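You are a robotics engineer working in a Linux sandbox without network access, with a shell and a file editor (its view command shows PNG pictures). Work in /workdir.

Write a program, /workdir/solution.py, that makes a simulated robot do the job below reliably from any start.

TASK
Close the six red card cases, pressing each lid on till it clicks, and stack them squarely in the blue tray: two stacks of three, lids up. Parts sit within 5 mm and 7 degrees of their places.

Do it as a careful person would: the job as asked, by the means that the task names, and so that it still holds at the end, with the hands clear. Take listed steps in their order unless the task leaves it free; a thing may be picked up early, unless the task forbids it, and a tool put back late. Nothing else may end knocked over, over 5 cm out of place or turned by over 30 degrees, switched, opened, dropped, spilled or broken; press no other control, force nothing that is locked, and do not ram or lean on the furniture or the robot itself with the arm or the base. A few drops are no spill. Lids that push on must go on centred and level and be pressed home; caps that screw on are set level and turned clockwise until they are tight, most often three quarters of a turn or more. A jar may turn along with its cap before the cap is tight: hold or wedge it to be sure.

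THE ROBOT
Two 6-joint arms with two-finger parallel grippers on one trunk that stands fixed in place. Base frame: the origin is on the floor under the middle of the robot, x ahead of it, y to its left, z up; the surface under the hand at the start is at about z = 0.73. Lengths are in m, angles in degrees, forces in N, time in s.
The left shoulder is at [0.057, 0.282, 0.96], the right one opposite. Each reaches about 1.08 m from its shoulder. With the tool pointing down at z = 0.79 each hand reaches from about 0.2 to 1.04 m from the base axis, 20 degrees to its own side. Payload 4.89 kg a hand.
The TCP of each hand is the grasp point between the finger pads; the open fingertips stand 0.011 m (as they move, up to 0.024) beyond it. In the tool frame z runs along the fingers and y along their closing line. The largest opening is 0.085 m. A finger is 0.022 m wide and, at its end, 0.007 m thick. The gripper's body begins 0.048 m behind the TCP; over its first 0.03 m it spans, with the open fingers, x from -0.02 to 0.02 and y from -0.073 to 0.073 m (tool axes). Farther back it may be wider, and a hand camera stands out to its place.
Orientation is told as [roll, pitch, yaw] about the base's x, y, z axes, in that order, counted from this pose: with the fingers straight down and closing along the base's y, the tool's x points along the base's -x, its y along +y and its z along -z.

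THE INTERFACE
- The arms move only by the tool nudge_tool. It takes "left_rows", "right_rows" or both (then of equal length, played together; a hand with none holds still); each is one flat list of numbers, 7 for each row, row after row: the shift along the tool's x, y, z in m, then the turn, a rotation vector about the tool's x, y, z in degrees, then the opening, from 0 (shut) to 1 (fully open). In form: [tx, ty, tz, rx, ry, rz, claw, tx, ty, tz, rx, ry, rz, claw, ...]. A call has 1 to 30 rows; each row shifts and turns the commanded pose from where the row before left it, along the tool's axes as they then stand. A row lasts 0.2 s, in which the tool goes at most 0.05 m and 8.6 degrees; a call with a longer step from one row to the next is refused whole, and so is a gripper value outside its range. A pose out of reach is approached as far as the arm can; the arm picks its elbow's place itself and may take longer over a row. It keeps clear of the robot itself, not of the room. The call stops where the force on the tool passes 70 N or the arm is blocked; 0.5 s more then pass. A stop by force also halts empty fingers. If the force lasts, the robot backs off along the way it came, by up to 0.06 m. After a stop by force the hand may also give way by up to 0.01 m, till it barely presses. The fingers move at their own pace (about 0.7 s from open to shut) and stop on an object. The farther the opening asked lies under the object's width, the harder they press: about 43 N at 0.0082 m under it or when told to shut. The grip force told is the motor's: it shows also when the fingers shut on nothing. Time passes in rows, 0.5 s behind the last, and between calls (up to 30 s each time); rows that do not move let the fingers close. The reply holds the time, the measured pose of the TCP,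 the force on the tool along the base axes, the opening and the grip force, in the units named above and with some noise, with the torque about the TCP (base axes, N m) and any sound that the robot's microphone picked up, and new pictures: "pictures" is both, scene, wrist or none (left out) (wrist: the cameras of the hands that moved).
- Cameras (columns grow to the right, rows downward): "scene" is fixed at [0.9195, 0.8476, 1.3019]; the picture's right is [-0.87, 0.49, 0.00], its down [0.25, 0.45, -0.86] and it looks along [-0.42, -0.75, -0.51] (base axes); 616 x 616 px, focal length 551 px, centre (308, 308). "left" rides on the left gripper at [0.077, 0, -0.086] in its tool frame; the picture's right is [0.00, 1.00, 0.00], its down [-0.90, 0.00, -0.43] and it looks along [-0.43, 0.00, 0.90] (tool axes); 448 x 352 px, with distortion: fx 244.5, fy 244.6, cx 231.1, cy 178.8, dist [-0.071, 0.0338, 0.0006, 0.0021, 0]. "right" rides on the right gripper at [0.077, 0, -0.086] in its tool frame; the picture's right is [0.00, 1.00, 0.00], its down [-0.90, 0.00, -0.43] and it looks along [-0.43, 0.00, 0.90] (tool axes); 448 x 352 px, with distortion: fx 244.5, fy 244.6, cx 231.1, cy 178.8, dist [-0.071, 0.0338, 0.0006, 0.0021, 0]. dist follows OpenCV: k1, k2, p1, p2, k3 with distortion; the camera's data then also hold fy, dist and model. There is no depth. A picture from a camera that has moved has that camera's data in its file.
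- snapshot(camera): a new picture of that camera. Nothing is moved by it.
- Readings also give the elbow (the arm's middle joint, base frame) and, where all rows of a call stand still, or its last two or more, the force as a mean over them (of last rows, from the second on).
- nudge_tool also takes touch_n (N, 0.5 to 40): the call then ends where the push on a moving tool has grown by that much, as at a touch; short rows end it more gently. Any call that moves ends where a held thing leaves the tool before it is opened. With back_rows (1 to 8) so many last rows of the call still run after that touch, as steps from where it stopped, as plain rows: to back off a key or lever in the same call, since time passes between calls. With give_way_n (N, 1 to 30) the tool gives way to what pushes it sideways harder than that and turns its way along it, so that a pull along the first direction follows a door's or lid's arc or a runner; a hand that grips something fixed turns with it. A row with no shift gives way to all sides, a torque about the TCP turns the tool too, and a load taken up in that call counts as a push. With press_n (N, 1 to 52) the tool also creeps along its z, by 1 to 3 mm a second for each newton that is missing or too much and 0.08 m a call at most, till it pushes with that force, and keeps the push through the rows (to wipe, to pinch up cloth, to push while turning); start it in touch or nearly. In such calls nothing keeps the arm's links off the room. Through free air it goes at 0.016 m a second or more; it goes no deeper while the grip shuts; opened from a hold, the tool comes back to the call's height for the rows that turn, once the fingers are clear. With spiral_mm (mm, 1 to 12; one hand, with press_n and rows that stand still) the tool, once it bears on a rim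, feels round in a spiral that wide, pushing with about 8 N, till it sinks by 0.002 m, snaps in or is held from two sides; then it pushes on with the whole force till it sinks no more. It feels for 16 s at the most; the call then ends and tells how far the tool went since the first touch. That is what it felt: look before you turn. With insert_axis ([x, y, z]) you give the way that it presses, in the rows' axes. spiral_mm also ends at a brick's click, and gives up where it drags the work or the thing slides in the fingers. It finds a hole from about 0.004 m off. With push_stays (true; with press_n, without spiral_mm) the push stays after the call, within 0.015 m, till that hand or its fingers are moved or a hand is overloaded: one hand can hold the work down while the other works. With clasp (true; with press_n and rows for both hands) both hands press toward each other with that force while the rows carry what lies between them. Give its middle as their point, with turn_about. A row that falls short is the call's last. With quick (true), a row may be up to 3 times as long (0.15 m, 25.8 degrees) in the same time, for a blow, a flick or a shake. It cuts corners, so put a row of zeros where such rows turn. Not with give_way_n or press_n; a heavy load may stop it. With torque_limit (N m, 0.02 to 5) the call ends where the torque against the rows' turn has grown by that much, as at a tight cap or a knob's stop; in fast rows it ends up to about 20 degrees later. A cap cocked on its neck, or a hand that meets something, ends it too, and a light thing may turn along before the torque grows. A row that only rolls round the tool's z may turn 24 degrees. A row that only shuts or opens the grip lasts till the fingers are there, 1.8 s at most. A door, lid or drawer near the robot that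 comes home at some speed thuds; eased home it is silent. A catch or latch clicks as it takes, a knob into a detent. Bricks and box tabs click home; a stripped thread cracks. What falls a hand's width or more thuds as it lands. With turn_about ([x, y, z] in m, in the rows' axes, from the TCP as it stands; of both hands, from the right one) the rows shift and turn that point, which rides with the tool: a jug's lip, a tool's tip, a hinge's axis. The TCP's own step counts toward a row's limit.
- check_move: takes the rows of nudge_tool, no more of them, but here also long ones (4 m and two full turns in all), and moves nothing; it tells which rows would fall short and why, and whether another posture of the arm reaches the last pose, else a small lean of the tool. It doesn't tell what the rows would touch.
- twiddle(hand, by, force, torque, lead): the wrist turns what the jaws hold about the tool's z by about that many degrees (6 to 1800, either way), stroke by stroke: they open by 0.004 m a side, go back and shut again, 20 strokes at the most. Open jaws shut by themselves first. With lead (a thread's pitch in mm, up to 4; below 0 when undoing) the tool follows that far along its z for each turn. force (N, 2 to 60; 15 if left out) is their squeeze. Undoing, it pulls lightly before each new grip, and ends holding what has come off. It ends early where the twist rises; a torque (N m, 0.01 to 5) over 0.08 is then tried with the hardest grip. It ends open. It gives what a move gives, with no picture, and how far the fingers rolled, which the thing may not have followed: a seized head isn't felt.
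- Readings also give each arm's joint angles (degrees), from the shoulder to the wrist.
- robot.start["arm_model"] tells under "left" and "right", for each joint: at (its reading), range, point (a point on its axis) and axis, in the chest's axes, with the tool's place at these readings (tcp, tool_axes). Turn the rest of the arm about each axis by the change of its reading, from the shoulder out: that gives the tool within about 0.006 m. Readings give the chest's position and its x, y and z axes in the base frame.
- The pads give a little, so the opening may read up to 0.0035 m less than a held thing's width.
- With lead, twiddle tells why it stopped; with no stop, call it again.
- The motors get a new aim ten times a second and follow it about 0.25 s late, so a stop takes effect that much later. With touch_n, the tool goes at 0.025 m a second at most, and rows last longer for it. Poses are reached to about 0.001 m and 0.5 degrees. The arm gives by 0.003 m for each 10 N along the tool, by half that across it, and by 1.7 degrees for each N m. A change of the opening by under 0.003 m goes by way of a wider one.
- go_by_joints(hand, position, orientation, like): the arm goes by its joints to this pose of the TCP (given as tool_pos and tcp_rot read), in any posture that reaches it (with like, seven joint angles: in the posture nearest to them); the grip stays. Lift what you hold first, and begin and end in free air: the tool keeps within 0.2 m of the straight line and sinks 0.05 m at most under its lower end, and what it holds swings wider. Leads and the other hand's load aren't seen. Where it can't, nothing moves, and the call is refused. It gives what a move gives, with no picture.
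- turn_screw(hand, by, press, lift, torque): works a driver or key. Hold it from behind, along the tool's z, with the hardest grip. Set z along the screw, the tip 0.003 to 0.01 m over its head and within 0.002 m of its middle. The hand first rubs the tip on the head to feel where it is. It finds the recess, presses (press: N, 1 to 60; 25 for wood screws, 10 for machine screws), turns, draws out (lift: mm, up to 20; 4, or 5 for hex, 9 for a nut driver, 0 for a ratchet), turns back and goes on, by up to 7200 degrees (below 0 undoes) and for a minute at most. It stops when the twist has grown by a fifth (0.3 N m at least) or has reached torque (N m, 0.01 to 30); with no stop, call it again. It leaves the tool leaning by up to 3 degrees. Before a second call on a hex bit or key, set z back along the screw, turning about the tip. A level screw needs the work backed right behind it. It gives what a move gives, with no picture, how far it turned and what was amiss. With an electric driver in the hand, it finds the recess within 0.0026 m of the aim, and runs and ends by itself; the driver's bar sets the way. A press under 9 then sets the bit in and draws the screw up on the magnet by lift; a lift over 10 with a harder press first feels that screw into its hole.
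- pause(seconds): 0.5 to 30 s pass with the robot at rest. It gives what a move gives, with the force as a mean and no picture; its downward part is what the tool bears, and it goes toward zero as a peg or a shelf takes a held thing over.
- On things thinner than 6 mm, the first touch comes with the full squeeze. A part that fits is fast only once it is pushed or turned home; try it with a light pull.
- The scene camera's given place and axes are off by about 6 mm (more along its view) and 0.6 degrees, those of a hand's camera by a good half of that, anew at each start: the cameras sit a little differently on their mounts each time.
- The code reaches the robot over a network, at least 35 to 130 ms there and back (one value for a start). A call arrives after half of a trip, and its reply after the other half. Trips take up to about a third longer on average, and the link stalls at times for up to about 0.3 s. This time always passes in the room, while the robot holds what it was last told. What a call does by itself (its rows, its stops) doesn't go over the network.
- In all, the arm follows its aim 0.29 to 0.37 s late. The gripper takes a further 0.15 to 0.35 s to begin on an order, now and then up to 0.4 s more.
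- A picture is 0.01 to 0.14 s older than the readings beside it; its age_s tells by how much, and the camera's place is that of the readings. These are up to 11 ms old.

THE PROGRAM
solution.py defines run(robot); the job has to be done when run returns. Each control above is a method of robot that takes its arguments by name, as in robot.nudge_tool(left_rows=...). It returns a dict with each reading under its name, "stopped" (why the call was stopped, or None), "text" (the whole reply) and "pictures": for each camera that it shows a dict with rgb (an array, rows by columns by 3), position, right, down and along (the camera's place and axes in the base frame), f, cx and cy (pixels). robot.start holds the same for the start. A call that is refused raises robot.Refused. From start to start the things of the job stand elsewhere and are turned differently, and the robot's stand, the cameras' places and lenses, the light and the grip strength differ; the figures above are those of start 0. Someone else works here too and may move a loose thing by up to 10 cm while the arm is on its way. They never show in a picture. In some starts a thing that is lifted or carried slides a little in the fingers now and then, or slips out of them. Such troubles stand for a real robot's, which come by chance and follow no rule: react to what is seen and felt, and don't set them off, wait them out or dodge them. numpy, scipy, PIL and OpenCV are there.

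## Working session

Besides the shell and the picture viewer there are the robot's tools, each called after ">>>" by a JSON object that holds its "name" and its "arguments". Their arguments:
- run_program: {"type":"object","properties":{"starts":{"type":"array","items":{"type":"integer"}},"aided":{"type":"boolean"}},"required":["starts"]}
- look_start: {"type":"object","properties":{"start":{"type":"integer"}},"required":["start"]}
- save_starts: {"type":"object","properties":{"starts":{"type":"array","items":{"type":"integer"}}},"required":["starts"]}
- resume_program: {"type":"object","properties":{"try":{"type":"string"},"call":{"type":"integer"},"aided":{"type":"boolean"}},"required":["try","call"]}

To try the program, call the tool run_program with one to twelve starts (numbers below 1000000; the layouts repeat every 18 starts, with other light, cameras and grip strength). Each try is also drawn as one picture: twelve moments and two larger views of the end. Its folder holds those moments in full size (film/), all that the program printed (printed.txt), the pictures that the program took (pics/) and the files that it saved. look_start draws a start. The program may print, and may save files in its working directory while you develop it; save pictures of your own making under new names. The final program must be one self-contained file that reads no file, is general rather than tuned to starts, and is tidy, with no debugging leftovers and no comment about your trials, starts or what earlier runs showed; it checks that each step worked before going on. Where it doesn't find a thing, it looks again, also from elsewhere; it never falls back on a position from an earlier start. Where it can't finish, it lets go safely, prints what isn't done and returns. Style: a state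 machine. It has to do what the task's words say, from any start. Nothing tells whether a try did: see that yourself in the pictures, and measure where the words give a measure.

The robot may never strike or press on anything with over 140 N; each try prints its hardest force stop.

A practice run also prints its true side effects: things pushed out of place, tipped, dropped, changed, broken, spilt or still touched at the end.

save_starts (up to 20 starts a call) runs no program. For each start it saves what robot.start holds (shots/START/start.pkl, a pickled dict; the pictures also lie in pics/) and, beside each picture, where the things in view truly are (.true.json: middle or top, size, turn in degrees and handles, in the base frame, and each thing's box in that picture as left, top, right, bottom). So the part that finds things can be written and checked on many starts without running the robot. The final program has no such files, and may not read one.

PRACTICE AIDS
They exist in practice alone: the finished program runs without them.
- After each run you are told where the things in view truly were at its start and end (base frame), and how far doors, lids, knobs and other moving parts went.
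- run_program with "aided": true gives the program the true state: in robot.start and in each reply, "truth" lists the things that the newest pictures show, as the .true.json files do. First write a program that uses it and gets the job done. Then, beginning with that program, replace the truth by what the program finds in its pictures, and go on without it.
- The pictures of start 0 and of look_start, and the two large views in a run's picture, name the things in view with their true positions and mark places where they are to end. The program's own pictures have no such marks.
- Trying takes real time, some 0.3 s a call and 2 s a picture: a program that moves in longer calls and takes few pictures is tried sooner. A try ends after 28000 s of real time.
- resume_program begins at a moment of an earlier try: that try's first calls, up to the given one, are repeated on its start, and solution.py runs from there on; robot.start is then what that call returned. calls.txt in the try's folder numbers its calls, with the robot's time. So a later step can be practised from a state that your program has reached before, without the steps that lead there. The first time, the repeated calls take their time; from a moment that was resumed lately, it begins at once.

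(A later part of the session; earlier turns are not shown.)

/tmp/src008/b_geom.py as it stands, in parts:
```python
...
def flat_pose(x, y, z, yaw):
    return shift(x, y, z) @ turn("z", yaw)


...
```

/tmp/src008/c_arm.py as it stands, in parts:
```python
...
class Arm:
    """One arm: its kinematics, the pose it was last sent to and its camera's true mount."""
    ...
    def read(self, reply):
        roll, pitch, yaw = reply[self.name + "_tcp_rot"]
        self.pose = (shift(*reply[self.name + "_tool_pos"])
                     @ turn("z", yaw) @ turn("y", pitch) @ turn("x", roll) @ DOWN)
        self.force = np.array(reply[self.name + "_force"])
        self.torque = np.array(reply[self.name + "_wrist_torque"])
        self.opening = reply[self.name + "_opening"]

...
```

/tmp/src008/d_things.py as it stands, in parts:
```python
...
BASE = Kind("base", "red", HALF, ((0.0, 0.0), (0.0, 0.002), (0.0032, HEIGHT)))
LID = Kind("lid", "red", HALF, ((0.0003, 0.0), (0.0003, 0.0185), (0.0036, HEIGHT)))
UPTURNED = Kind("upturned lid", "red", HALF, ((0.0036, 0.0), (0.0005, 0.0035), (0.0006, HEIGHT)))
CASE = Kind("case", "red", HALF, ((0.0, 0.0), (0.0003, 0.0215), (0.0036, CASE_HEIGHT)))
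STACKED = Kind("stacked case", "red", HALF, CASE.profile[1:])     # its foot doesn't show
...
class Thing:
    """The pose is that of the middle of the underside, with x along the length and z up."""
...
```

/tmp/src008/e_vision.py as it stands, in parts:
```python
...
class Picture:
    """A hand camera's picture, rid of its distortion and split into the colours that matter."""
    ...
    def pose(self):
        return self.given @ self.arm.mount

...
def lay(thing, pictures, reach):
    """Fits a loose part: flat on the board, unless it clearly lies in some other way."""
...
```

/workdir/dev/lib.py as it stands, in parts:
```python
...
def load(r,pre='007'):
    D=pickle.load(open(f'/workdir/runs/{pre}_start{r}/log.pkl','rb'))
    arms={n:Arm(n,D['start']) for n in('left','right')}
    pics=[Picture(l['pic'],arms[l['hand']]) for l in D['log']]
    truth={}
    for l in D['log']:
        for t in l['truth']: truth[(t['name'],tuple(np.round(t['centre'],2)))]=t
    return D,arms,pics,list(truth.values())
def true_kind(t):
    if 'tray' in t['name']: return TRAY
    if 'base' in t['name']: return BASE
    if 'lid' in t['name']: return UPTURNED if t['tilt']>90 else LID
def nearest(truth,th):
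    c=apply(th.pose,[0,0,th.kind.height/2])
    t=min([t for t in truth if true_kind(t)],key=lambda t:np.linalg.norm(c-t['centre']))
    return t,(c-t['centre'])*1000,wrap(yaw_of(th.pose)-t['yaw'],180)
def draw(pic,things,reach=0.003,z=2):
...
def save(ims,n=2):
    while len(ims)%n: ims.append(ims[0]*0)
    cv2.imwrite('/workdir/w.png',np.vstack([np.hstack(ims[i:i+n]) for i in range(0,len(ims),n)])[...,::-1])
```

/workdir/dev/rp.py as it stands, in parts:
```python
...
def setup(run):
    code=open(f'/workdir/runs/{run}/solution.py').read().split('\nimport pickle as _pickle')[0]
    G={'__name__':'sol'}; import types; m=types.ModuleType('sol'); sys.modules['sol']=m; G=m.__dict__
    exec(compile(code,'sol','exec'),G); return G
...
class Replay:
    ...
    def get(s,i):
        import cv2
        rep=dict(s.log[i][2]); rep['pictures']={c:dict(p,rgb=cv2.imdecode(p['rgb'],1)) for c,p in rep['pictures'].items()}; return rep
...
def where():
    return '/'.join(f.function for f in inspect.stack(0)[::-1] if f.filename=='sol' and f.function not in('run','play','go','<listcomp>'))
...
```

```bash
cd /workdir; export OMP_NUM_THREADS=1; python3 dev/rp.py 008_start37 8 175 | cut -c1-190
```

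```text
8 survey/look_with_both/look pic right
9 survey/look_with_both l 12 t 10.9 [645.6 295.8 922.9] err [-0.4  0.2 -0.0] F [-0.1 -0.8  0.2] T [-0.01, 0.01, -0.03] 0.085 
9 survey/look_with_both r 12 t 10.9 [ 649.0 -193.1  923.3] err [-0.3  1.3  0.5] F [-0.2 -0.1  0.6] T [0.01, -0.04, 0.01] 0.0854 
10 survey/look_with_both/look pic left
11 survey/look_with_both/look pic right
12 survey/look_with_both l 22 t 16.3 [645.1 409.3 923.5] err [-0.2  0.3  0.5] F [-0.7 -0.6 -0.5] T [0.01, 0.01, -0.02] 0.085 
12 survey/look_with_both r 22 t 16.3 [648.7 -79.9 923.7] err [0.1 1.0 0.8] F [-0.4 -0.2  0.1] T [0.03, -0.04, 0.01] 0.0854 
13 survey/look_with_both/look pic left
14 survey/look_with_both/look pic right
15 pick/park l 10 t 23.3 [ 450.1  419.6 1000.1] err [ 0.1 -0.4  0.1] F [0.1 0.4 0.6] T [-0.01, 0.0, 0.0] 0.085 
16 pick/travel r 7 t 25.4 [ 649.8 -293.6  809.1] err [0.4 1.4 0.2] F [-0.7 -0.3  0.0] T [-0.01, -0.01, -0.02] 0.0854 
17 pick/look pic right
18 pick r 2 t 26.7 [ 651.8 -294.5  791.6] err [-0.1  0.6 -0.3] F [0.8 0.7 0.1] T [-0.02, 0.02, -0.01] 0.0854 
19 pick/feel r 7 t 28.8 [ 651.7 -295.5  761.8] err [-0.2 -0.4 -0.1] F [-0.3 -0.7 -0.3] T [0.01, -0.02, -0.01] 0.0854 
20 pick/take/grip r 1 t 30.8 [ 651.7 -295.6  762.0] err [-0.1 -0.4  0.1] F [-0.7 -0.8 -0.3] T [-0.03, -0.02, 0.01] 0.08 
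21 pick r 2 t 31.9 [ 651.4 -295.3  809.0] err [-0.4  0.0  0.1] F [ 0.5  1.3 -0.7] T [-0.02, 0.0, 0.01] 0.08 
22 hand_over/travel r 25 t 37.8 [616.9  85.2 900.3] err [ 0.2 -0.0  0.3] F [-0.5 -0.1 -0.5] T [0.03, 0.01, 0.02] 0.08 
23 hand_over/travel l 12 t 40.9 [698.3 167.4 895.8] err [0.7 0.8 0.5] F [-0.1 -0.1  0.2] T [0.02, 0.03, 0.0] 0.085 
24 hand_over l 3 t 42.2 [669.6 137.8 883.9] err [1.0 0.3 1.2] F [1.0 0.5 0.3] T [-0.02, 0.01, 0.01] 0.085 
25 hand_over/look pic left
26 hand_over l 2 t 43.5 [652.9 121.4 876.4] err [-0.0 -0.2  0.4] F [0.3 0.5 0.0] T [0.0, -0.02, 0.0] 0.085 
27 hand_over/feel l 6 t 45.4 [635.9 104.7 868.3] err [-0.2 -0.0 -0.2] F [-0.2  0.0 -0.3] T [0.0, 0.03, 0.0] 0.085 
28 hand_over/take/grip l 1 t 47.4 [636.1 104.9 868.4] err [ 0.0  0.2 -0.0] F [-0.6  0.9  0.5] T [0.03, 0.01, -0.06] 0.0802 
29 hand_over/release/grip r 1 t 48.8 [616.7  85.2 900.2] err [-0.0 -0.0  0.1] F [0.1 0.0 0.4] T [0.0, 0.0, -0.02] 0.085 
30 hand_over r 2 t 49.9 [562.7  30.4 921.3] err [ 0.5 -0.1  0.5] F [-0.1  1.2  0.4] T [-0.04, 0.02, -0.01] 0.085 
31 hand_over/park r 11 t 52.9 [ 448.7 -420.7 1000.5] err [-1.3 -0.7  0.5] F [-0.7  0.1  0.8] T [0.0, 0.04, 0.01] 0.085 
32 close/sight l 13 t 56.2 [660.3 594.9 809.5] err [ 0.1 -0.0  0.4] F [ 0.2 -0.6  0.5] T [-0.02, -0.02, 0.0] 0.0802 
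33 close/sight/look pic left
34 close/sight l 5 t 58.0 [654.9 491.7 813.6] err [ 0.5 -0.5 -0.9] F [0.5 0.2 0.6] T [-0.01, -0.01, 0.0] 0.0802 
35 close/sight/look pic left
   >> 35 CLOSE: the base is not where it was
36 recover/empty_hands/put_on_board/set_down/travel l 6 t 60.3 [538.3 302.2 807.5] err [ 1.2 -0.7  0.0] F [ 0.9 -0.1  0.1] T [0.01, 0.01, -0.01] 0.0802 
37 recover/empty_hands/put_on_board/set_down/approach/feel l 6 t 62.2 [537.0 303.0 785.5] err [-0.1  0.1  0.0] F [0.0 0.0 1.0] T [0.04, 0.03, 0.0] 0.0802 
38 recover/empty_hands/put_on_board/set_down/feel l 6 t 64.0 [537.7 302.7 767.4] err [ 0.6 -0.2  5.9] F [ 0.2 -0.9  0.8] T [0.03, 0.01, -0.01] 0.0802  6 (left):  changed by as much as was as
39 recover/empty_hands/put_on_board/set_down/release/grip l 1 t 65.3 [537.6 302.7 767.4] err [-0.1  0.0  0.0] F [-0.1  0.3 -0.2] T [-0.02, 0.02, -0.02] 0.085 
40 recover/empty_hands/put_on_board/set_down l 2 t 66.4 [537.2 301.9 813.9] err [-0.5 -0.8 -0.5] F [0.8 0.2 0.3] T [-0.01, -0.02, 0.04] 0.085 
41 survey/look_with_both l 13 t 69.8 [ 690.8  395.0 1022.5] err [ 0.1  0.1 -0.4] F [ 0.1 -0.3  0.3] T [-0.02, 0.03, -0.02] 0.085 
41 survey/look_with_both r 13 t 69.8 [ 608.2  -35.1 1023.2] err [-1.1 -0.2  0.3] F [ 0.7 -0.1  0.0] T [-0.02, 0.0, 0.02] 0.085 
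42 survey/look_with_both/look pic left
43 survey/look_with_both/look pic right
44 survey/look_with_both l 7 t 72.1 [ 611.3  206.4 1023.4] err [1.2 1.3 0.5] F [-0.1  0.0 -0.5] T [0.0, 0.01, -0.03] 0.085 
44 survey/look_with_both r 7 t 72.1 [ 686.9 -224.7 1023.0] err [-1.9  0.4  0.1] F [ 0.9 -0.1 -0.7] T [0.01, 0.01, 0.01] 0.085 
45 survey/look_with_both/look pic left
46 survey/look_with_both/look pic right
47 survey/look_with_both l 12 t 75.3 [621.8 273.4 922.8] err [ 0.4  0.0 -0.1] F [ 0.4 -0.3  0.0] T [0.01, 0.03, -0.01] 0.085 
47 survey/look_with_both r 12 t 75.3 [ 619.4 -217.6  923.9] err [-0.5 -1.0  1.0] F [-0.3 -0.2 -0.4] T [0.0, -0.02, 0.04] 0.085 
48 survey/look_with_both/look pic left
49 survey/look_with_both/look pic right
50 survey/look_with_both l 22 t 80.7 [621.9 387.3 922.5] err [ 0.2  0.5 -0.4] F [ 0.6 -0.3  0.1] T [0.01, -0.01, -0.02] 0.085 
50 survey/look_with_both r 22 t 80.7 [ 620.4 -103.8  923.1] err [ 0.2 -0.6  0.2] F [-0.3 -0.4  0.1] T [-0.01, 0.0, -0.02] 0.085 
51 survey/look_with_both/look pic left
52 survey/look_with_both/look pic right
53 pick/park r 10 t 87.7 [ 450.5 -419.5 1001.4] err [0.5 0.5 1.4] F [ 0.7 -0.4 -0.2] T [0.04, 0.0, 0.0] 0.085 
54 pick/travel l 22 t 92.9 [766.3 502.6 808.7] err [ 0.0 -0.2 -0.2] F [-0.7  0.0  0.3] T [-0.01, 0.02, -0.02] 0.085 
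55 pick/look pic left
56 pick l 2 t 94.1 [766.2 502.1 791.8] err [-0.4 -0.6 -0.1] F [ 0.1 -0.3  0.8] T [0.04, -0.01, 0.04] 0.085 
57 pick/feel l 7 t 95.9 [766.3 502.3 773.3] err [-0.3 -0.4 11.4] F [ 0.1 -0.5  1.4] T [0.0, -0.02, 0.03] 0.085  6 (left):  changed by as much as was asked; 
   >> 57 PICK: a finger came down on something
58 recover/empty_hands l 2 t 97.0 [764.3 529.2 815.4] err [-0.9  0.4 -0.3] F [-0.6 -0.7  0.2] T [0.01, 0.0, 0.03] 0.085 
59 survey/look_with_both l 14 t 100.5 [ 704.2  444.8 1023.2] err [ 1.4 -0.1  0.3] F [-1.3  0.3  0.2] T [-0.02, 0.0, -0.02] 0.085 
59 survey/look_with_both r 14 t 100.5 [ 622.1   15.6 1022.5] err [-0.1  0.5 -0.4] F [-0.7  0.7 -0.1] T [0.01, 0.01, 0.0] 0.085 
60 survey/look_with_both/look pic left
61 survey/look_with_both/look pic right
62 survey/look_with_both l 7 t 102.8 [ 623.4  255.5 1023.4] err [0.9 0.4 0.5] F [-0.1  0.7  0.4] T [0.06, 0.02, 0.04] 0.085 
62 survey/look_with_both r 7 t 102.8 [ 702.0 -174.1 1022.9] err [0.0 1.0 0.0] F [ 0.6 -0.3  1.1] T [0.01, 0.01, -0.01] 0.085 
63 survey/look_with_both/look pic left
64 survey/look_with_both/look pic right
65 survey/look_with_both l 12 t 106.2 [634.1 323.8 923.3] err [0.4 0.5 0.4] F [-0.4  0.1  0.1] T [0.01, -0.06, 0.02] 0.085 
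65 survey/look_with_both r 12 t 106.2 [ 633.4 -166.5  923.3] err [0.3 0.2 0.4] F [0.5 0.2 0.7] T [-0.01, 0.01, -0.02] 0.085 
66 survey/look_with_both/look pic left
67 survey/look_with_both/look pic right
68 survey/look_with_both l 22 t 111.5 [633.8 436.5 923.2] err [-0.1 -0.3  0.3] F [-0.7 -1.2  0.0] T [0.03, 0.0, 0.02] 0.085 
68 survey/look_with_both r 22 t 111.5 [633.3 -52.7 923.3] err [0.1 0.5 0.4] F [-0.4  0.0  0.3] T [0.02, -0.02, -0.01] 0.085 
69 survey/look_with_both/look pic left
70 survey/look_with_both/look pic right
71 pick/park r 10 t 116.8 [ 449.0 -420.2  999.5] err [-1.0 -0.2 -0.5] F [-0.2  0.0  0.1] T [0.03, 0.02, 0.01] 0.085 
72 pick/travel l 23 t 122.2 [765.7 502.4 809.5] err [-0.2  0.1  0.4] F [ 0.3  0.3 -0.9] T [0.04, 0.02, 0.02] 0.085 
73 pick/look pic left
74 pick l 2 t 123.4 [766.2 502.8 789.2] err [-0.9 -0.2 -0.1] F [-0.3  0.0  0.0] T [0.01, -0.02, -0.03] 0.085 
75 pick/feel l 7 t 124.9 [767.4 503.0 777.7] err [ 0.3 -0.0 18.4] F [-0.6 -1.0  1.4] T [-0.01, -0.04, -0.04] 0.085  5 (left):  changed by as much as was asked; 
   >> 75 PICK: a finger came down on something
76 recover/empty_hands l 2 t 126.1 [768.5 536.8 813.8] err [-0.3 -0.5 -0.2] F [ 0.5 -0.8 -0.1] T [-0.01, 0.01, 0.05] 0.085 
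77 survey/look_with_both l 14 t 129.6 [ 712.5  391.3 1022.9] err [ 2.7 -0.2  0.0] F [-0.2 -0.1  0.1] T [-0.02, 0.0, 0.0] 0.085 
77 survey/look_with_both r 14 t 129.6 [ 628.0  -37.1 1023.7] err [-1.9  1.4  0.8] F [0.5 0.7 0.6] T [-0.02, -0.01, -0.04] 0.085 
78 survey/look_with_both/look pic left
79 survey/look_with_both/look pic right
80 survey/look_with_both l 7 t 131.9 [ 631.3  201.4 1023.9] err [ 1.5 -0.1  1.0] F [1.7 0.1 0.6] T [-0.02, 0.01, 0.0] 0.085 
80 survey/look_with_both r 7 t 131.9 [ 709.4 -227.4 1022.9] err [-0.6  1.1  0.0] F [0.8 0.2 0.4] T [-0.01, 0.02, 0.03] 0.085 
81 survey/look_with_both/look pic left
82 survey/look_with_both/look pic right
83 survey/look_with_both l 12 t 135.2 [641.4 270.0 923.4] err [0.5 0.2 0.5] F [-0.3 -0.1  0.1] T [0.02, -0.01, 0.0] 0.085 
83 survey/look_with_both r 12 t 135.2 [ 640.8 -219.9  923.1] err [-0.3  0.3  0.2] F [-0.3  0.0  0.2] T [0.0, -0.01, -0.03] 0.085 
84 survey/look_with_both/look pic left
85 survey/look_with_both/look pic right
86 survey/look_with_both l 22 t 140.5 [641.5 383.7 923.3] err [0.6 0.5 0.4] F [0.5 0.4 0.0] T [-0.02, 0.02, -0.03] 0.085 
86 survey/look_with_both r 22 t 140.5 [ 641.3 -106.3  922.1] err [ 0.2  0.5 -0.8] F [-0.6 -0.2 -0.6] T [0.01, -0.01, -0.04] 0.085 
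87 survey/look_with_both/look pic left
88 survey/look_with_both/look pic right
89 pick/park r 10 t 146.4 [ 450.0 -419.2  999.0] err [ 0.0  0.8 -1.0] F [ 0.2  0.6 -0.2] T [0.01, 0.04, 0.01] 0.085 
90 pick/travel l 22 t 151.5 [767.5 502.0 809.7] err [ 1.2 -0.6  0.8] F [-0.6  0.4  0.5] T [-0.04, -0.01, 0.02] 0.085 
91 pick/look pic left
92 pick l 2 t 152.8 [767.5 502.9 792.8] err [1.0 0.1 0.9] F [-0.5 -0.6  0.4] T [-0.04, 0.01, -0.02] 0.085 
93 pick/feel l 8 t 154.7 [767.4 502.8 773.5] err [ 0.9  0.0 11.6] F [0.2 1.0 1.0] T [0.02, -0.03, -0.01] 0.085  7 (left):  changed by as much as was asked; 
   >> 93 PICK: a finger came down on something
94 recover/empty_hands l 2 t 155.8 [765.4 528.8 815.3] err [-0.8 -0.5 -0.6] F [0.1 0.2 0.0] T [0.01, -0.01, -0.01] 0.085 
95 survey/look_with_both l 14 t 159.4 [ 688.1  420.3 1023.7] err [0.0 0.1 0.8] F [-0.3 -0.6  0.3] T [0.01, 0.02, -0.01] 0.085 
95 survey/look_with_both r 14 t 159.4 [ 605.1   -7.8 1021.0] err [-0.4  1.5 -1.9] F [0.7 0.5 0.5] T [0.02, 0.01, 0.0] 0.085 
96 survey/look_with_both/look pic left
97 survey/look_with_both/look pic right
98 survey/look_with_both l 7 t 162.0 [ 607.0  230.6 1023.1] err [ 0.1 -0.0  0.2] F [-0.6  0.1  0.4] T [-0.02, -0.01, 0.01] 0.085 
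98 survey/look_with_both r 7 t 162.0 [ 683.3 -199.4 1021.7] err [-1.1  0.4 -1.2] F [-0.2 -0.6 -0.1] T [0.02, -0.01, 0.02] 0.085 
99 survey/look_with_both/look pic left
100 survey/look_with_both/look pic right
101 survey/look_with_both l 12 t 165.4 [619.0 298.9 923.7] err [0.6 0.0 0.8] F [0.2 0.0 0.2] T [0.0, 0.02, 0.02] 0.085 
101 survey/look_with_both r 12 t 165.4 [ 615.2 -191.0  922.3] err [-0.3  0.1 -0.6] F [ 0.0  0.2 -0.3] T [0.0, 0.0, -0.03] 0.085 
102 survey/look_with_both/look pic left
103 survey/look_with_both/look pic right
104 survey/look_with_both l 22 t 170.8 [619.3 412.4 922.9] err [0.2 0.1 0.0] F [ 0.8 -0.4  0.4] T [-0.01, 0.04, 0.02] 0.085 
104 survey/look_with_both r 22 t 170.8 [616.1 -77.4 922.6] err [-0.1  0.3 -0.3] F [-1.4 -0.2  0.7] T [0.01, 0.01, 0.0] 0.085 
105 survey/look_with_both/look pic left
106 survey/look_with_both/look pic right
107 pick/park r 10 t 177.1 [ 450.0 -420.1  999.5] err [ 0.0 -0.1 -0.5] F [ 1.1 -0.7  0.4] T [0.03, 0.0, 0.03] 0.085 
108 pick/travel l 5 t 178.8 [651.5 307.8 808.7] err [-0.9  0.1 -0.4] F [-0.3  0.1 -0.2] T [0.01, 0.01, 0.0] 0.085 
109 pick/look pic left
110 pick l 2 t 180.0 [652.1 306.1 793.0] err [-0.4 -0.4  0.9] F [-0.2 -0.6 -0.5] T [-0.01, 0.04, 0.0] 0.085 
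111 pick/feel l 8 t 182.4 [652.4 306.5 762.6] err [-0.1  0.0  0.5] F [-0.7  0.4  1.1] T [0.02, 0.03, 0.01] 0.085 
112 pick/take/grip l 1 t 184.4 [652.5 306.5 762.8] err [0.0 0.0 0.6] F [-1.1  0.5  0.6] T [-0.03, -0.01, -0.01] 0.08 
113 pick l 2 t 185.5 [652.3 306.4 809.6] err [-0.2 -0.1  0.2] F [0.0 0.5 0.0] T [0.0, 0.0, 0.01] 0.08 
114 close/sight l 3 t 186.9 [646.0 339.2 809.5] err [-0.2  0.1 -0.3] F [0.2 0.5 0.1] T [0.03, 0.04, 0.01] 0.08 
115 close/sight/look pic left
116 close/sight l 5 t 188.7 [652.9 438.7 809.4] err [ 0.6 -0.2 -0.4] F [ 0.4 -0.5  0.0] T [-0.01, -0.02, -0.03] 0.08 
117 close/sight/look pic left
118 close l 2 t 189.9 [652.1 466.1 797.0] err [-0.7 -0.4 -0.8] F [-0.3  0.5 -0.3] T [0.06, -0.02, 0.03] 0.08 
119 close/approach/feel l 3 t 191.3 [652.4 466.1 791.6] err [-0.4 -0.4  0.3] F [ 1.0  0.4 -2.0] T [0.03, 0.0, 0.01] 0.08 
120 close/approach/feel l 2 t 192.4 [652.8 466.8 788.4] err [0.0 0.3 0.6] F [-0.3  0.8  0.0] T [0.01, -0.01, 0.02] 0.08 
121 close/feel l 7 t 193.6 [653.4 466.4 784.9] err [ 0.6 -0.1 22.1] F [ 0.6 -0.4 -0.3] T [0.01, 0.0, -0.01] 0.08  3 (left):  changed by as much as was asked; 
122 close/way_off_rim l 1 t 194.5 [653.5 466.3 784.6] err [ 0.1 -0.1  1.2] F [1.4 0.9 1.6] T [-0.12, 0.01, 0.0] 0.08 
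123 close/way_off_rim l 4 t 196.1 [653.7 467.4 784.4] err [0.3 1.0 0.6] F [-0.6 -0.8  1.6] T [-0.18, -0.03, -0.05] 0.08 
124 close l 1 t 197.1 [653.5 467.3 797.8] err [-0.0  0.6  0.0] F [0.1 0.2 0.2] T [0.02, 0.02, -0.02] 0.08 
125 close l 2 t 198.2 [653.1 466.5 797.9] err [-0.9  0.1  0.1] F [-0.2 -0.1 -0.4] T [-0.04, 0.0, 0.03] 0.08 
126 close/approach/feel l 3 t 199.5 [653.1 466.5 790.6] err [-0.9  0.1 -0.7] F [ 0.2 -0.2 -0.6] T [0.0, 0.01, 0.02] 0.08 
127 close/approach/feel l 2 t 200.7 [654.1 466.3 788.4] err [ 0.1 -0.1  0.6] F [ 0.6 -0.2 -0.3] T [0.03, -0.01, 0.03] 0.08 
128 close/feel l 7 t 201.8 [654.6 467.4 786.1] err [ 0.6  1.0 23.3] F [0.1 0.2 1.7] T [0.11, 0.0, -0.02] 0.08  3 (left):  changed by as much as was asked; 
129 close/way_off_rim l 1 t 202.8 [654.1 466.5 785.5] err [-0.5 -0.9  0.9] F [-0.2  0.3  2.1] T [0.15, 0.06, -0.05] 0.08 
130 close/way_off_rim l 4 t 204.3 [654.0 466.4 785.5] err [-0.4 -0.7  0.6] F [0.0 0.2 1.8] T [0.14, 0.03, 0.02] 0.08 
131 close l 1 t 205.2 [654.0 466.4 797.0] err [-0.3 -0.5 -0.8] F [-0.1  0.4 -0.2] T [-0.01, 0.0, -0.04] 0.08 
132 close l 2 t 206.3 [654.6 467.4 797.3] err [ 0.9  0.1 -0.5] F [ 0.6  0.8 -0.6] T [0.02, 0.0, 0.04] 0.08 
133 close/approach/feel l 3 t 207.7 [654.8 467.0 791.4] err [ 1.1 -0.3  0.1] F [ 0.9  0.4 -0.5] T [-0.02, 0.02, 0.01] 0.08 
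134 close/approach/feel l 2 t 208.8 [653.4 466.9 787.5] err [-0.3 -0.4 -0.3] F [-0.7  0.0 -1.3] T [-0.02, 0.02, -0.01] 0.08 
135 close/feel l 6 t 210.0 [652.9 467.4 784.3] err [-0.8  0.1 21.5] F [ 0.4  0.1 -1.1] T [0.01, -0.01, 0.0] 0.08  3 (left):  changed by as much as was asked; 
136 close/way_off_rim l 1 t 210.9 [653.1 467.4 783.4] err [0.2 0.0 0.6] F [ 0.2 -0.2  0.0] T [-0.02, -0.02, 0.01] 0.08 
137 close/way_off_rim l 4 t 212.5 [653.1 467.4 783.4] err [0.1 0.0 0.4] F [-0.6 -0.1 -0.1] T [-0.01, -0.01, -0.02] 0.08 
138 close l 1 t 213.5 [652.8 467.2 797.6] err [-0.2 -0.2 -0.2] F [-0.3  0.8 -0.4] T [0.01, -0.01, 0.02] 0.08 
139 close/sight l 5 t 215.2 [645.6 338.4 809.9] err [-0.7 -0.3  0.1] F [ 0.0 -0.5 -1.4] T [0.0, 0.01, 0.0] 0.08 
140 close/sight/look pic left
141 close/sight l 5 t 217.0 [651.2 439.1 809.6] err [-0.2  0.5 -0.2] F [-0.1  0.0 -0.7] T [-0.02, -0.01, -0.02] 0.08 
142 close/sight/look pic left
143 close l 2 t 218.3 [653.0 466.1 797.5] err [-0.2 -0.4 -0.3] F [-0.5 -0.6  0.8] T [0.02, -0.03, -0.02] 0.08 
144 close/approach/feel l 3 t 219.6 [653.7 466.8 791.4] err [0.5 0.3 0.1] F [-0.1  0.2 -0.3] T [-0.01, -0.02, -0.01] 0.08 
145 close/approach/feel l 2 t 220.7 [653.0 466.2 787.4] err [-0.2 -0.3 -0.4] F [ 0.3 -0.4  0.3] T [0.04, 0.01, 0.0] 0.08 
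146 close/feel l 6 t 222.6 [653.9 466.6 768.3] err [0.7 0.1 5.5] F [-0.4  0.5  0.3] T [0.08, -0.03, -0.05] 0.08  6 (left):  changed by as much as was asked; 
147 close/press l 7 t 224.7 [653.8 466.3 765.3] err [-0.1 -0.3  2.5] F [-1.3 -1.5  7.1] T [0.35, -0.01, 0.04] 0.08  heard: snap
148 close/press l 1 t 225.7 [653.8 466.5 765.8] err [-0.1 -0.1  0.5] F [-0.4  0.1  2.1] T [0.11, -0.08, 0.01] 0.08 
149 close/press/release/grip l 1 t 227.0 [653.7 466.5 765.2] err [-0.2 -0.1 -0.2] F [0.1 0.7 0.3] T [0.01, 0.0, 0.02] 0.0851 
150 close/press l 2 t 228.1 [652.5 466.0 812.3] err [-0.7 -0.5 -0.5] F [ 0.7 -0.2 -0.4] T [-0.02, -0.02, 0.01] 0.0851 
151 pick/travel l 6 t 230.1 [536.4 304.8 809.8] err [-1.0 -0.0  0.7] F [ 0.0 -0.1 -0.2] T [-0.01, 0.02, -0.05] 0.0851 
152 pick/look pic left
153 pick l 2 t 231.3 [537.5 303.4 792.2] err [0.4 0.3 0.1] F [-0.4 -0.5 -0.4] T [0.0, 0.0, -0.03] 0.0851 
154 pick/feel l 8 t 233.7 [537.2 303.1 762.0] err [ 0.1 -0.0 -0.1] F [ 0.1  0.2 -0.4] T [0.0, -0.02, 0.02] 0.0851 
155 pick/take/grip l 1 t 235.9 [537.2 303.1 762.2] err [ 0.0 -0.0  0.2] F [ 0.0 -0.6 -0.3] T [-0.01, -0.01, -0.01] 0.08 
156 pick l 2 t 237.1 [536.9 303.4 808.2] err [-0.3  0.3 -0.9] F [0.6 0.6 0.0] T [0.0, 0.01, 0.02] 0.08 
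157 close/sight l 8 t 239.4 [759.9 174.9 808.3] err [-1.3 -1.8 -0.9] F [ 0.0  0.2 -0.2] T [-0.03, -0.03, 0.02] 0.08 
158 close/sight/look pic left
159 close/sight l 5 t 241.2 [765.1 276.2 808.9] err [-0.7 -0.4 -0.3] F [-0.2  0.1  0.2] T [0.0, 0.04, 0.01] 0.08 
160 close/sight/look pic left
161 close l 2 t 242.5 [767.2 303.6 796.8] err [ 0.5 -0.5 -0.4] F [0.6 0.1 0.2] T [-0.01, -0.01, 0.0] 0.08 
162 close/approach/feel l 3 t 243.8 [767.5 304.0 790.5] err [ 0.8 -0.1 -0.2] F [ 0.3  0.5 -1.4] T [0.0, -0.01, 0.01] 0.08 
163 close/approach/feel l 2 t 245.0 [766.6 304.5 787.6] err [-0.1  0.4  0.4] F [ 0.5 -0.7  0.6] T [-0.02, 0.01, 0.0] 0.08 
164 close/feel l 7 t 246.1 [766.5 304.2 784.4] err [-0.2  0.1 22.2] F [0.4 0.5 0.4] T [0.01, 0.05, -0.02] 0.08  3 (left):  changed by as much as was asked; 
165 close/way_off_rim l 1 t 247.1 [766.5 304.1 784.3] err [ 0.0 -0.1  1.4] F [0.3 0.5 2.4] T [-0.02, 0.05, 0.0] 0.08 
166 close/way_off_rim l 4 t 248.6 [766.5 304.1 784.2] err [ 0.0 -0.1  0.9] F [-0.4  0.2  2.5] T [-0.02, 0.06, 0.02] 0.08 
167 close l 1 t 249.5 [766.3 304.4 797.0] err [-0.2  0.2 -0.2] F [-1.0 -0.4 -0.1] T [0.01, 0.0, 0.0] 0.08 
168 close l 2 t 250.7 [765.8 303.6 796.9] err [ 0.2 -0.2 -0.3] F [ 0.5  0.5 -1.1] T [0.03, 0.0, -0.01] 0.08 
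169 close/approach/feel l 3 t 252.0 [766.0 303.5 790.8] err [ 0.4 -0.3  0.1] F [-0.2 -0.2  0.3] T [-0.01, 0.03, 0.0] 0.08 
170 close/approach/feel l 2 t 253.1 [764.9 303.9 786.9] err [-0.7  0.1 -0.3] F [-0.3  0.5  0.4] T [0.02, 0.01, -0.02] 0.08 
171 close/feel l 6 t 254.2 [765.4 303.9 783.8] err [-0.2  0.1 21.6] F [ 0.0 -0.3 -0.1] T [0.03, 0.01, -0.05] 0.08  3 (left):  changed by as much as was asked; 
172 close/way_off_rim l 1 t 255.2 [765.3 304.0 782.8] err [-0.1  0.1  0.5] F [-0.1 -0.7  0.6] T [-0.02, 0.0, 0.0] 0.08 
173 close/way_off_rim l 4 t 256.7 [765.3 304.0 782.7] err [-0.1  0.1  0.2] F [ 0.0 -0.5 -0.2] T [0.03, 0.02, 0.01] 0.08 
174 close l 1 t 257.7 [765.1 303.8 797.8] err [-0.2 -0.2  0.6] F [ 0.1  0.2 -0.6] T [-0.01, -0.02, -0.01] 0.08 
175 close l 2 t 258.8 [764.2 304.3 796.5] err [-0.5 -0.3 -0.7] F [ 0.3 -0.1  0.2] T [0.01, -0.02, 0.0] 0.08 
   >> 231 CLOSE: the lid does not go on
   >> 309 CLOSE: the base is not where it was
   >> 315 Not done: 6 cases are not stacked, and 4 of them are not closed.
```

```bash
cd /workdir; export OMP_NUM_THREADS=1; cat > dev/d1.py <<'EOF'
import sys; sys.path.insert(0,'/workdir/dev')
from rp import *
import numpy as np
np.set_printoptions(precision=1,suppress=True,linewidth=200,floatmode='fixed')
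for run in sys.argv[1:]:
    G=setup(run); T={}
    def hook(i,name,kw,rep):
        for t in rep.get('truth') or []: 
            if 'board' in t['name']: T['board']=t
        if name=='snapshot': T['last']=rep['truth']; T['i']=i
    link=Replay(run,hook); job=G['Job'](link)
    def pr(*a):
        if 'finger came' in a[0]:
            e=job.errand; arm=e.arm; rep=job.robot.reply
            t=min([t for t in T['last'] if 'case' in t['name']],key=lambda t:np.linalg.norm(t['centre']-e.part.pose[:3,3]))
            P=G['flat_pose'](*t['centre'][:2],.742,t['yaw']); b=T['board']; B=G['flat_pose'](*b['centre'][:2],.742,b['yaw'])
            inv=G['inverse']
            print(run,link.i-1,'pic',T['i'],arm.name,e.part.kind.name,'tilt',round(G['tilt_of'](e.grasp.pose)),'true tilt',t['tilt'],t['centre'],'part in board',(inv(B)@P)[:3,3]*1000,round(t['yaw']-b['yaw'],1),'est err',(inv(P)@e.part.pose)[:3,3]*1000,round(G['wrap'](G['yaw_of'](e.part.pose)-t['yaw'],180),1),'\n    tcp in part',(inv(P)@arm.pose)[:3,3]*1000,'tcp in board',(inv(B)@arm.pose)[:3,3]*1000,'F',arm.force,arm.torque*1000,'toolx',arm.pose[:3,0],rep['stopped'][:200])
    G['print']=pr
    try: job.run()
    except End: pass
print(T['board'])
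EOF
(python3 dev/d1.py 008_start37 008_start40 > /tmp/a.txt &  python3 dev/d1.py 008_start36 008_start49 > /tmp/b.txt; wait); cat /tmp/a.txt /tmp/b.txt
```

```text
008_start37 57 pic 55 left upturned lid tilt 32 true tilt 180 [0.767, 0.465, 0.753] part in board [-360.0  109.0    0.0] 2.0 est err [ 0.3  1.0 -0.0] 0.2 
    tcp in part [-37.3   0.6  31.3] tcp in board [-397.3  108.3   31.3] F [ 0.1 -0.5  1.4] [  0.0 -20.0  30.0] toolx [ 0.0 -0.8  0.5] stopped in row 6 (left hand): the force on the tool changed by as much as was asked; the commanded pose now lies on the row's line, as far along as the tool got
008_start37 75 pic 73 left upturned lid tilt 42 true tilt 180 [0.767, 0.465, 0.753] part in board [-360.0  109.0    0.0] 2.0 est err [ 0.4 -0.0 -1.8] 0.3 
    tcp in part [-38.0   1.7  35.7] tcp in board [-398.0  109.4   35.7] F [-0.6 -1.0  1.4] [-10.0 -40.0 -40.0] toolx [ 0.1 -0.7  0.7] stopped in row 5 (left hand): the force on the tool changed by as much as was asked; the commanded pose now lies on the row's line, as far along as the tool got
008_start37 93 pic 91 left upturned lid tilt 32 true tilt 180 [0.767, 0.465, 0.753] part in board [-360.0  109.0    0.0] 2.0 est err [ 0.3  1.0 -0.0] 0.2 
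    tcp in part [-37.8   1.7  31.5] tcp in board [-397.8  109.4   31.5] F [0.2 1.0 1.0] [ 20.0 -30.0 -10.0] toolx [ 0.0 -0.8  0.5] stopped in row 7 (left hand): the force on the tool changed by as much as was asked; the commanded pose now lies on the row's line, as far along as the tool got
008_start40 19 pic 17 left upturned lid tilt 32 true tilt 180 [0.817, 0.415, 0.753] part in board [-360.0  109.0    0.0] 2.0 est err [0.5 1.4 0.0] 0.4 
    tcp in part [-36.9   1.4  31.4] tcp in board [-396.9  109.1   31.4] F [ 0.2 -0.3  0.5] [ 10.0  30.0 -20.0] toolx [ 0.0 -0.8  0.5] stopped in row 6 (left hand): the force on the tool changed by as much as was asked; the commanded pose now lies on the row's line, as far along as the tool got
{'name': 'closing kit board', 'centre': [0.708, 0.055, 0.748], 'size': [0.88, 0.34, 0.036], 'yaw': -90.0, 'tilt': 0, 'foot_top_z': [0.73, 0.766]}
008_start36 61 pic 59 left upturned lid tilt 32 true tilt 180 [0.817, 0.365, 0.753] part in board [-360.0  109.0    0.0] 2.0 est err [-0.6  0.3 -0.4] 0.7 
    tcp in part [-39.4   2.3  35.4] tcp in board [-399.5  109.9   35.4] F [-0.9 -0.9  0.7] [ 50.0 -50.0  30.0] toolx [ 0.1 -0.8  0.5] stopped in row 6 (left hand): the force on the tool changed by as much as was asked; the commanded pose now lies on the row's line, as far along as the tool got
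008_start36 79 pic 77 left upturned lid tilt 42 true tilt 180 [0.817, 0.365, 0.753] part in board [-360.0  109.0    0.0] 2.0 est err [-0.9  1.6 -0.0] 0.0 
    tcp in part [-39.4   1.9  31.9] tcp in board [-399.4  109.5   31.9] F [-0.2 -0.4 -0.7] [  0.0 -10.0  20.0] toolx [ 0.0 -0.7  0.7] stopped in row 7 (left hand): the force on the tool changed by as much as was asked; the commanded pose now lies on the row's line, as far along as the tool got
008_start49 22 pic 20 left upturned lid tilt 32 true tilt 180 [0.867, 0.415, 0.753] part in board [-360.0  109.0    0.0] 2.0 est err [-0.6  1.6 -0.0] 0.2 
    tcp in part [-38.5   1.8  31.5] tcp in board [-398.5  109.5   31.5] F [-0.2  0.1 -0.3] [ 20.0  10.0 -20.0] toolx [ 0.0 -0.8  0.5] stopped in row 6 (left hand): the force on the tool changed by as much as was asked; the commanded pose now lies on the row's line, as far along as the tool got
008_start49 92 pic 90 left upturned lid tilt 42 true tilt 180 [0.867, 0.415, 0.753] part in board [-360.0  109.0    0.0] 2.0 est err [-0.4  2.1 -0.0] -0.4 
    tcp in part [-38.4   2.1  31.9] tcp in board [-398.5  109.8   31.9] F [-0.8 -0.9 -0.4] [  0.0 -10.0   0.0] toolx [ 0.0 -0.7  0.7] stopped in row 7 (left hand): the force on the tool changed by as much as was asked; the commanded pose now lies on the row's line, as far along as the tool got
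008_start49 138 pic 136 left upturned lid tilt 32 true tilt 180 [0.867, 0.415, 0.753] part in board [-360.0  109.0    0.0] 2.0 est err [-0.2  2.1 -0.0] -0.2 
    tcp in part [-38.7   2.5  31.5] tcp in board [-398.8  110.1   31.5] F [-0.4 -0.4  1.5] [ 30.0 -50.0 -10.0] toolx [ 0.0 -0.8  0.5] stopped in row 6 (left hand): the force on the tool changed by as much as was asked; the commanded pose now lies on the row's line, as far along as the tool got
{'name': 'closing kit board', 'centre': [0.758, 0.055, 0.748], 'size': [0.88, 0.34, 0.036], 'yaw': -90.0, 'tilt': 0, 'foot_top_z': [0.73, 0.766]}
```

```bash
cd /workdir; export OMP_NUM_THREADS=1; cat > dev/d2.py <<'EOF'
# collect all pictures of recorded runs together with true things and calibrated mounts
import sys; sys.path.insert(0,'/workdir/dev')
from rp import *
import numpy as np, copy, pickle
for run in sys.argv[1:]:
    G=setup(run); out=[]
    def hook(i,name,kw,rep):
        if name=='snapshot':
            arm=[a for a in job.robot.arms if a.name==kw['camera']][0]
            w=job.world
            out.append(dict(i=i,where=where(),cam=kw['camera'],mount=arm.mount.copy(),pose=arm.pose.copy(),truth=rep.get('truth'),
                parts=[(p.kind.name,p.pose.copy()) for p in w.parts] if w else [],tray=w.tray.pose.copy() if w else None,
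                errand=(job.errand.part.kind.name,job.errand.part.pose.copy(),job.errand.grasp.pose.copy()) if job.errand else None,
                loads={a.name:(l.part.kind.name,l.part.pose.copy()) for a,l in job.loads.items()}))
    link=Replay(run,hook); job=G['Job'](link)
    G['print']=lambda *a: out.append(dict(i=link.i-1,where='PRINT '+' '.join(a)))
    try: job.run()
    except End: pass
    pickle.dump(out,open(f'/workdir/runs/{run}/ctx.pkl','wb'))
EOF
(python3 dev/d2.py 008_start37 008_start40 &  python3 dev/d2.py 008_start36 008_start49; wait)
cat >> dev/lib.py <<'EOF'
KINDS={k.name:k for k in(BASE,LID,UPTURNED,CASE,STACKED)}
class Run:
    def __init__(s,run):
        s.D=pickle.load(open(f'/workdir/runs/{run}/rec.pkl','rb')); s.ctx=pickle.load(open(f'/workdir/runs/{run}/ctx.pkl','rb'))
        s.c={c['i']:c for c in s.ctx if 'cam' in c}; s.arms={n:Arm(n,s.D['start']) for n in('left','right')}
    def pic(s,i,mount=True):
        c=s.c[i]; p=s.D['log'][i][2]['pictures'][c['cam']]; arm=s.arms[c['cam']]
        if mount: arm.mount=c['mount']
        return Picture(dict(p,rgb=cv2.imdecode(p['rgb'],1)),arm)
    def parts(s,i): return [Thing(KINDS[k],p.copy()) for k,p in s.c[i]['parts']]
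    def true(s,i): return [Thing(true_kind(t),flat_pose(*t['centre'][:2],t['centre'][2]-true_kind(t).height/2,t['yaw'])) for t in s.c[i]['truth'] if true_kind(t)]
EOF
cat > dev/d3.py <<'EOF'
exec(open('/workdir/dev/lib.py').read())
ims=[]
for run,i in(('008_start37',55),('008_start49',20),('008_start36',59),('008_start40',35)):
    R=Run(run); pic=R.pic(i); k,p,g=R.c[i]['errand']; th=Thing(KINDS[k],p)
    m=lay(th,[pic],0.012); t,e,y=nearest(R.c[i]['truth'],th); print(run,i,m,e,y,'prior',nearest(R.c[i]['truth'],Thing(KINDS[k],p))[1:])
    ims.append(draw(pic,[th]))
save(ims)
EOF
python3 dev/d3.py
```

```text
008_start37 55 0.7162162162162162 [ 1.0090448  -0.26149999 -0.00172427] 0.1550774010912619 prior (array([ 0.46632643, -0.20977917, -0.00991708]), -0.19031084889741123)
008_start49 20 0.6438356164383562 [ 1.57351634  0.62548687 -0.01339895] 0.24794975469251312 prior (array([ 1.36031316,  0.40881103, -0.01468888]), 0.031080471115501496)
008_start36 59 0.589041095890411 [ 1.08617488  0.67447767 -0.43299732] 0.7182796451439799 prior (array([0.60927522, 0.97670293, 0.00106966]), 0.14296989654394565)
008_start40 35 0.5 [ 1.77802811 -1.27702919  0.01763693] 0.10850909632006278 prior (array([ 0.96141191, -0.48837369, -0.01518733]), -0.21002639578023263)
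```

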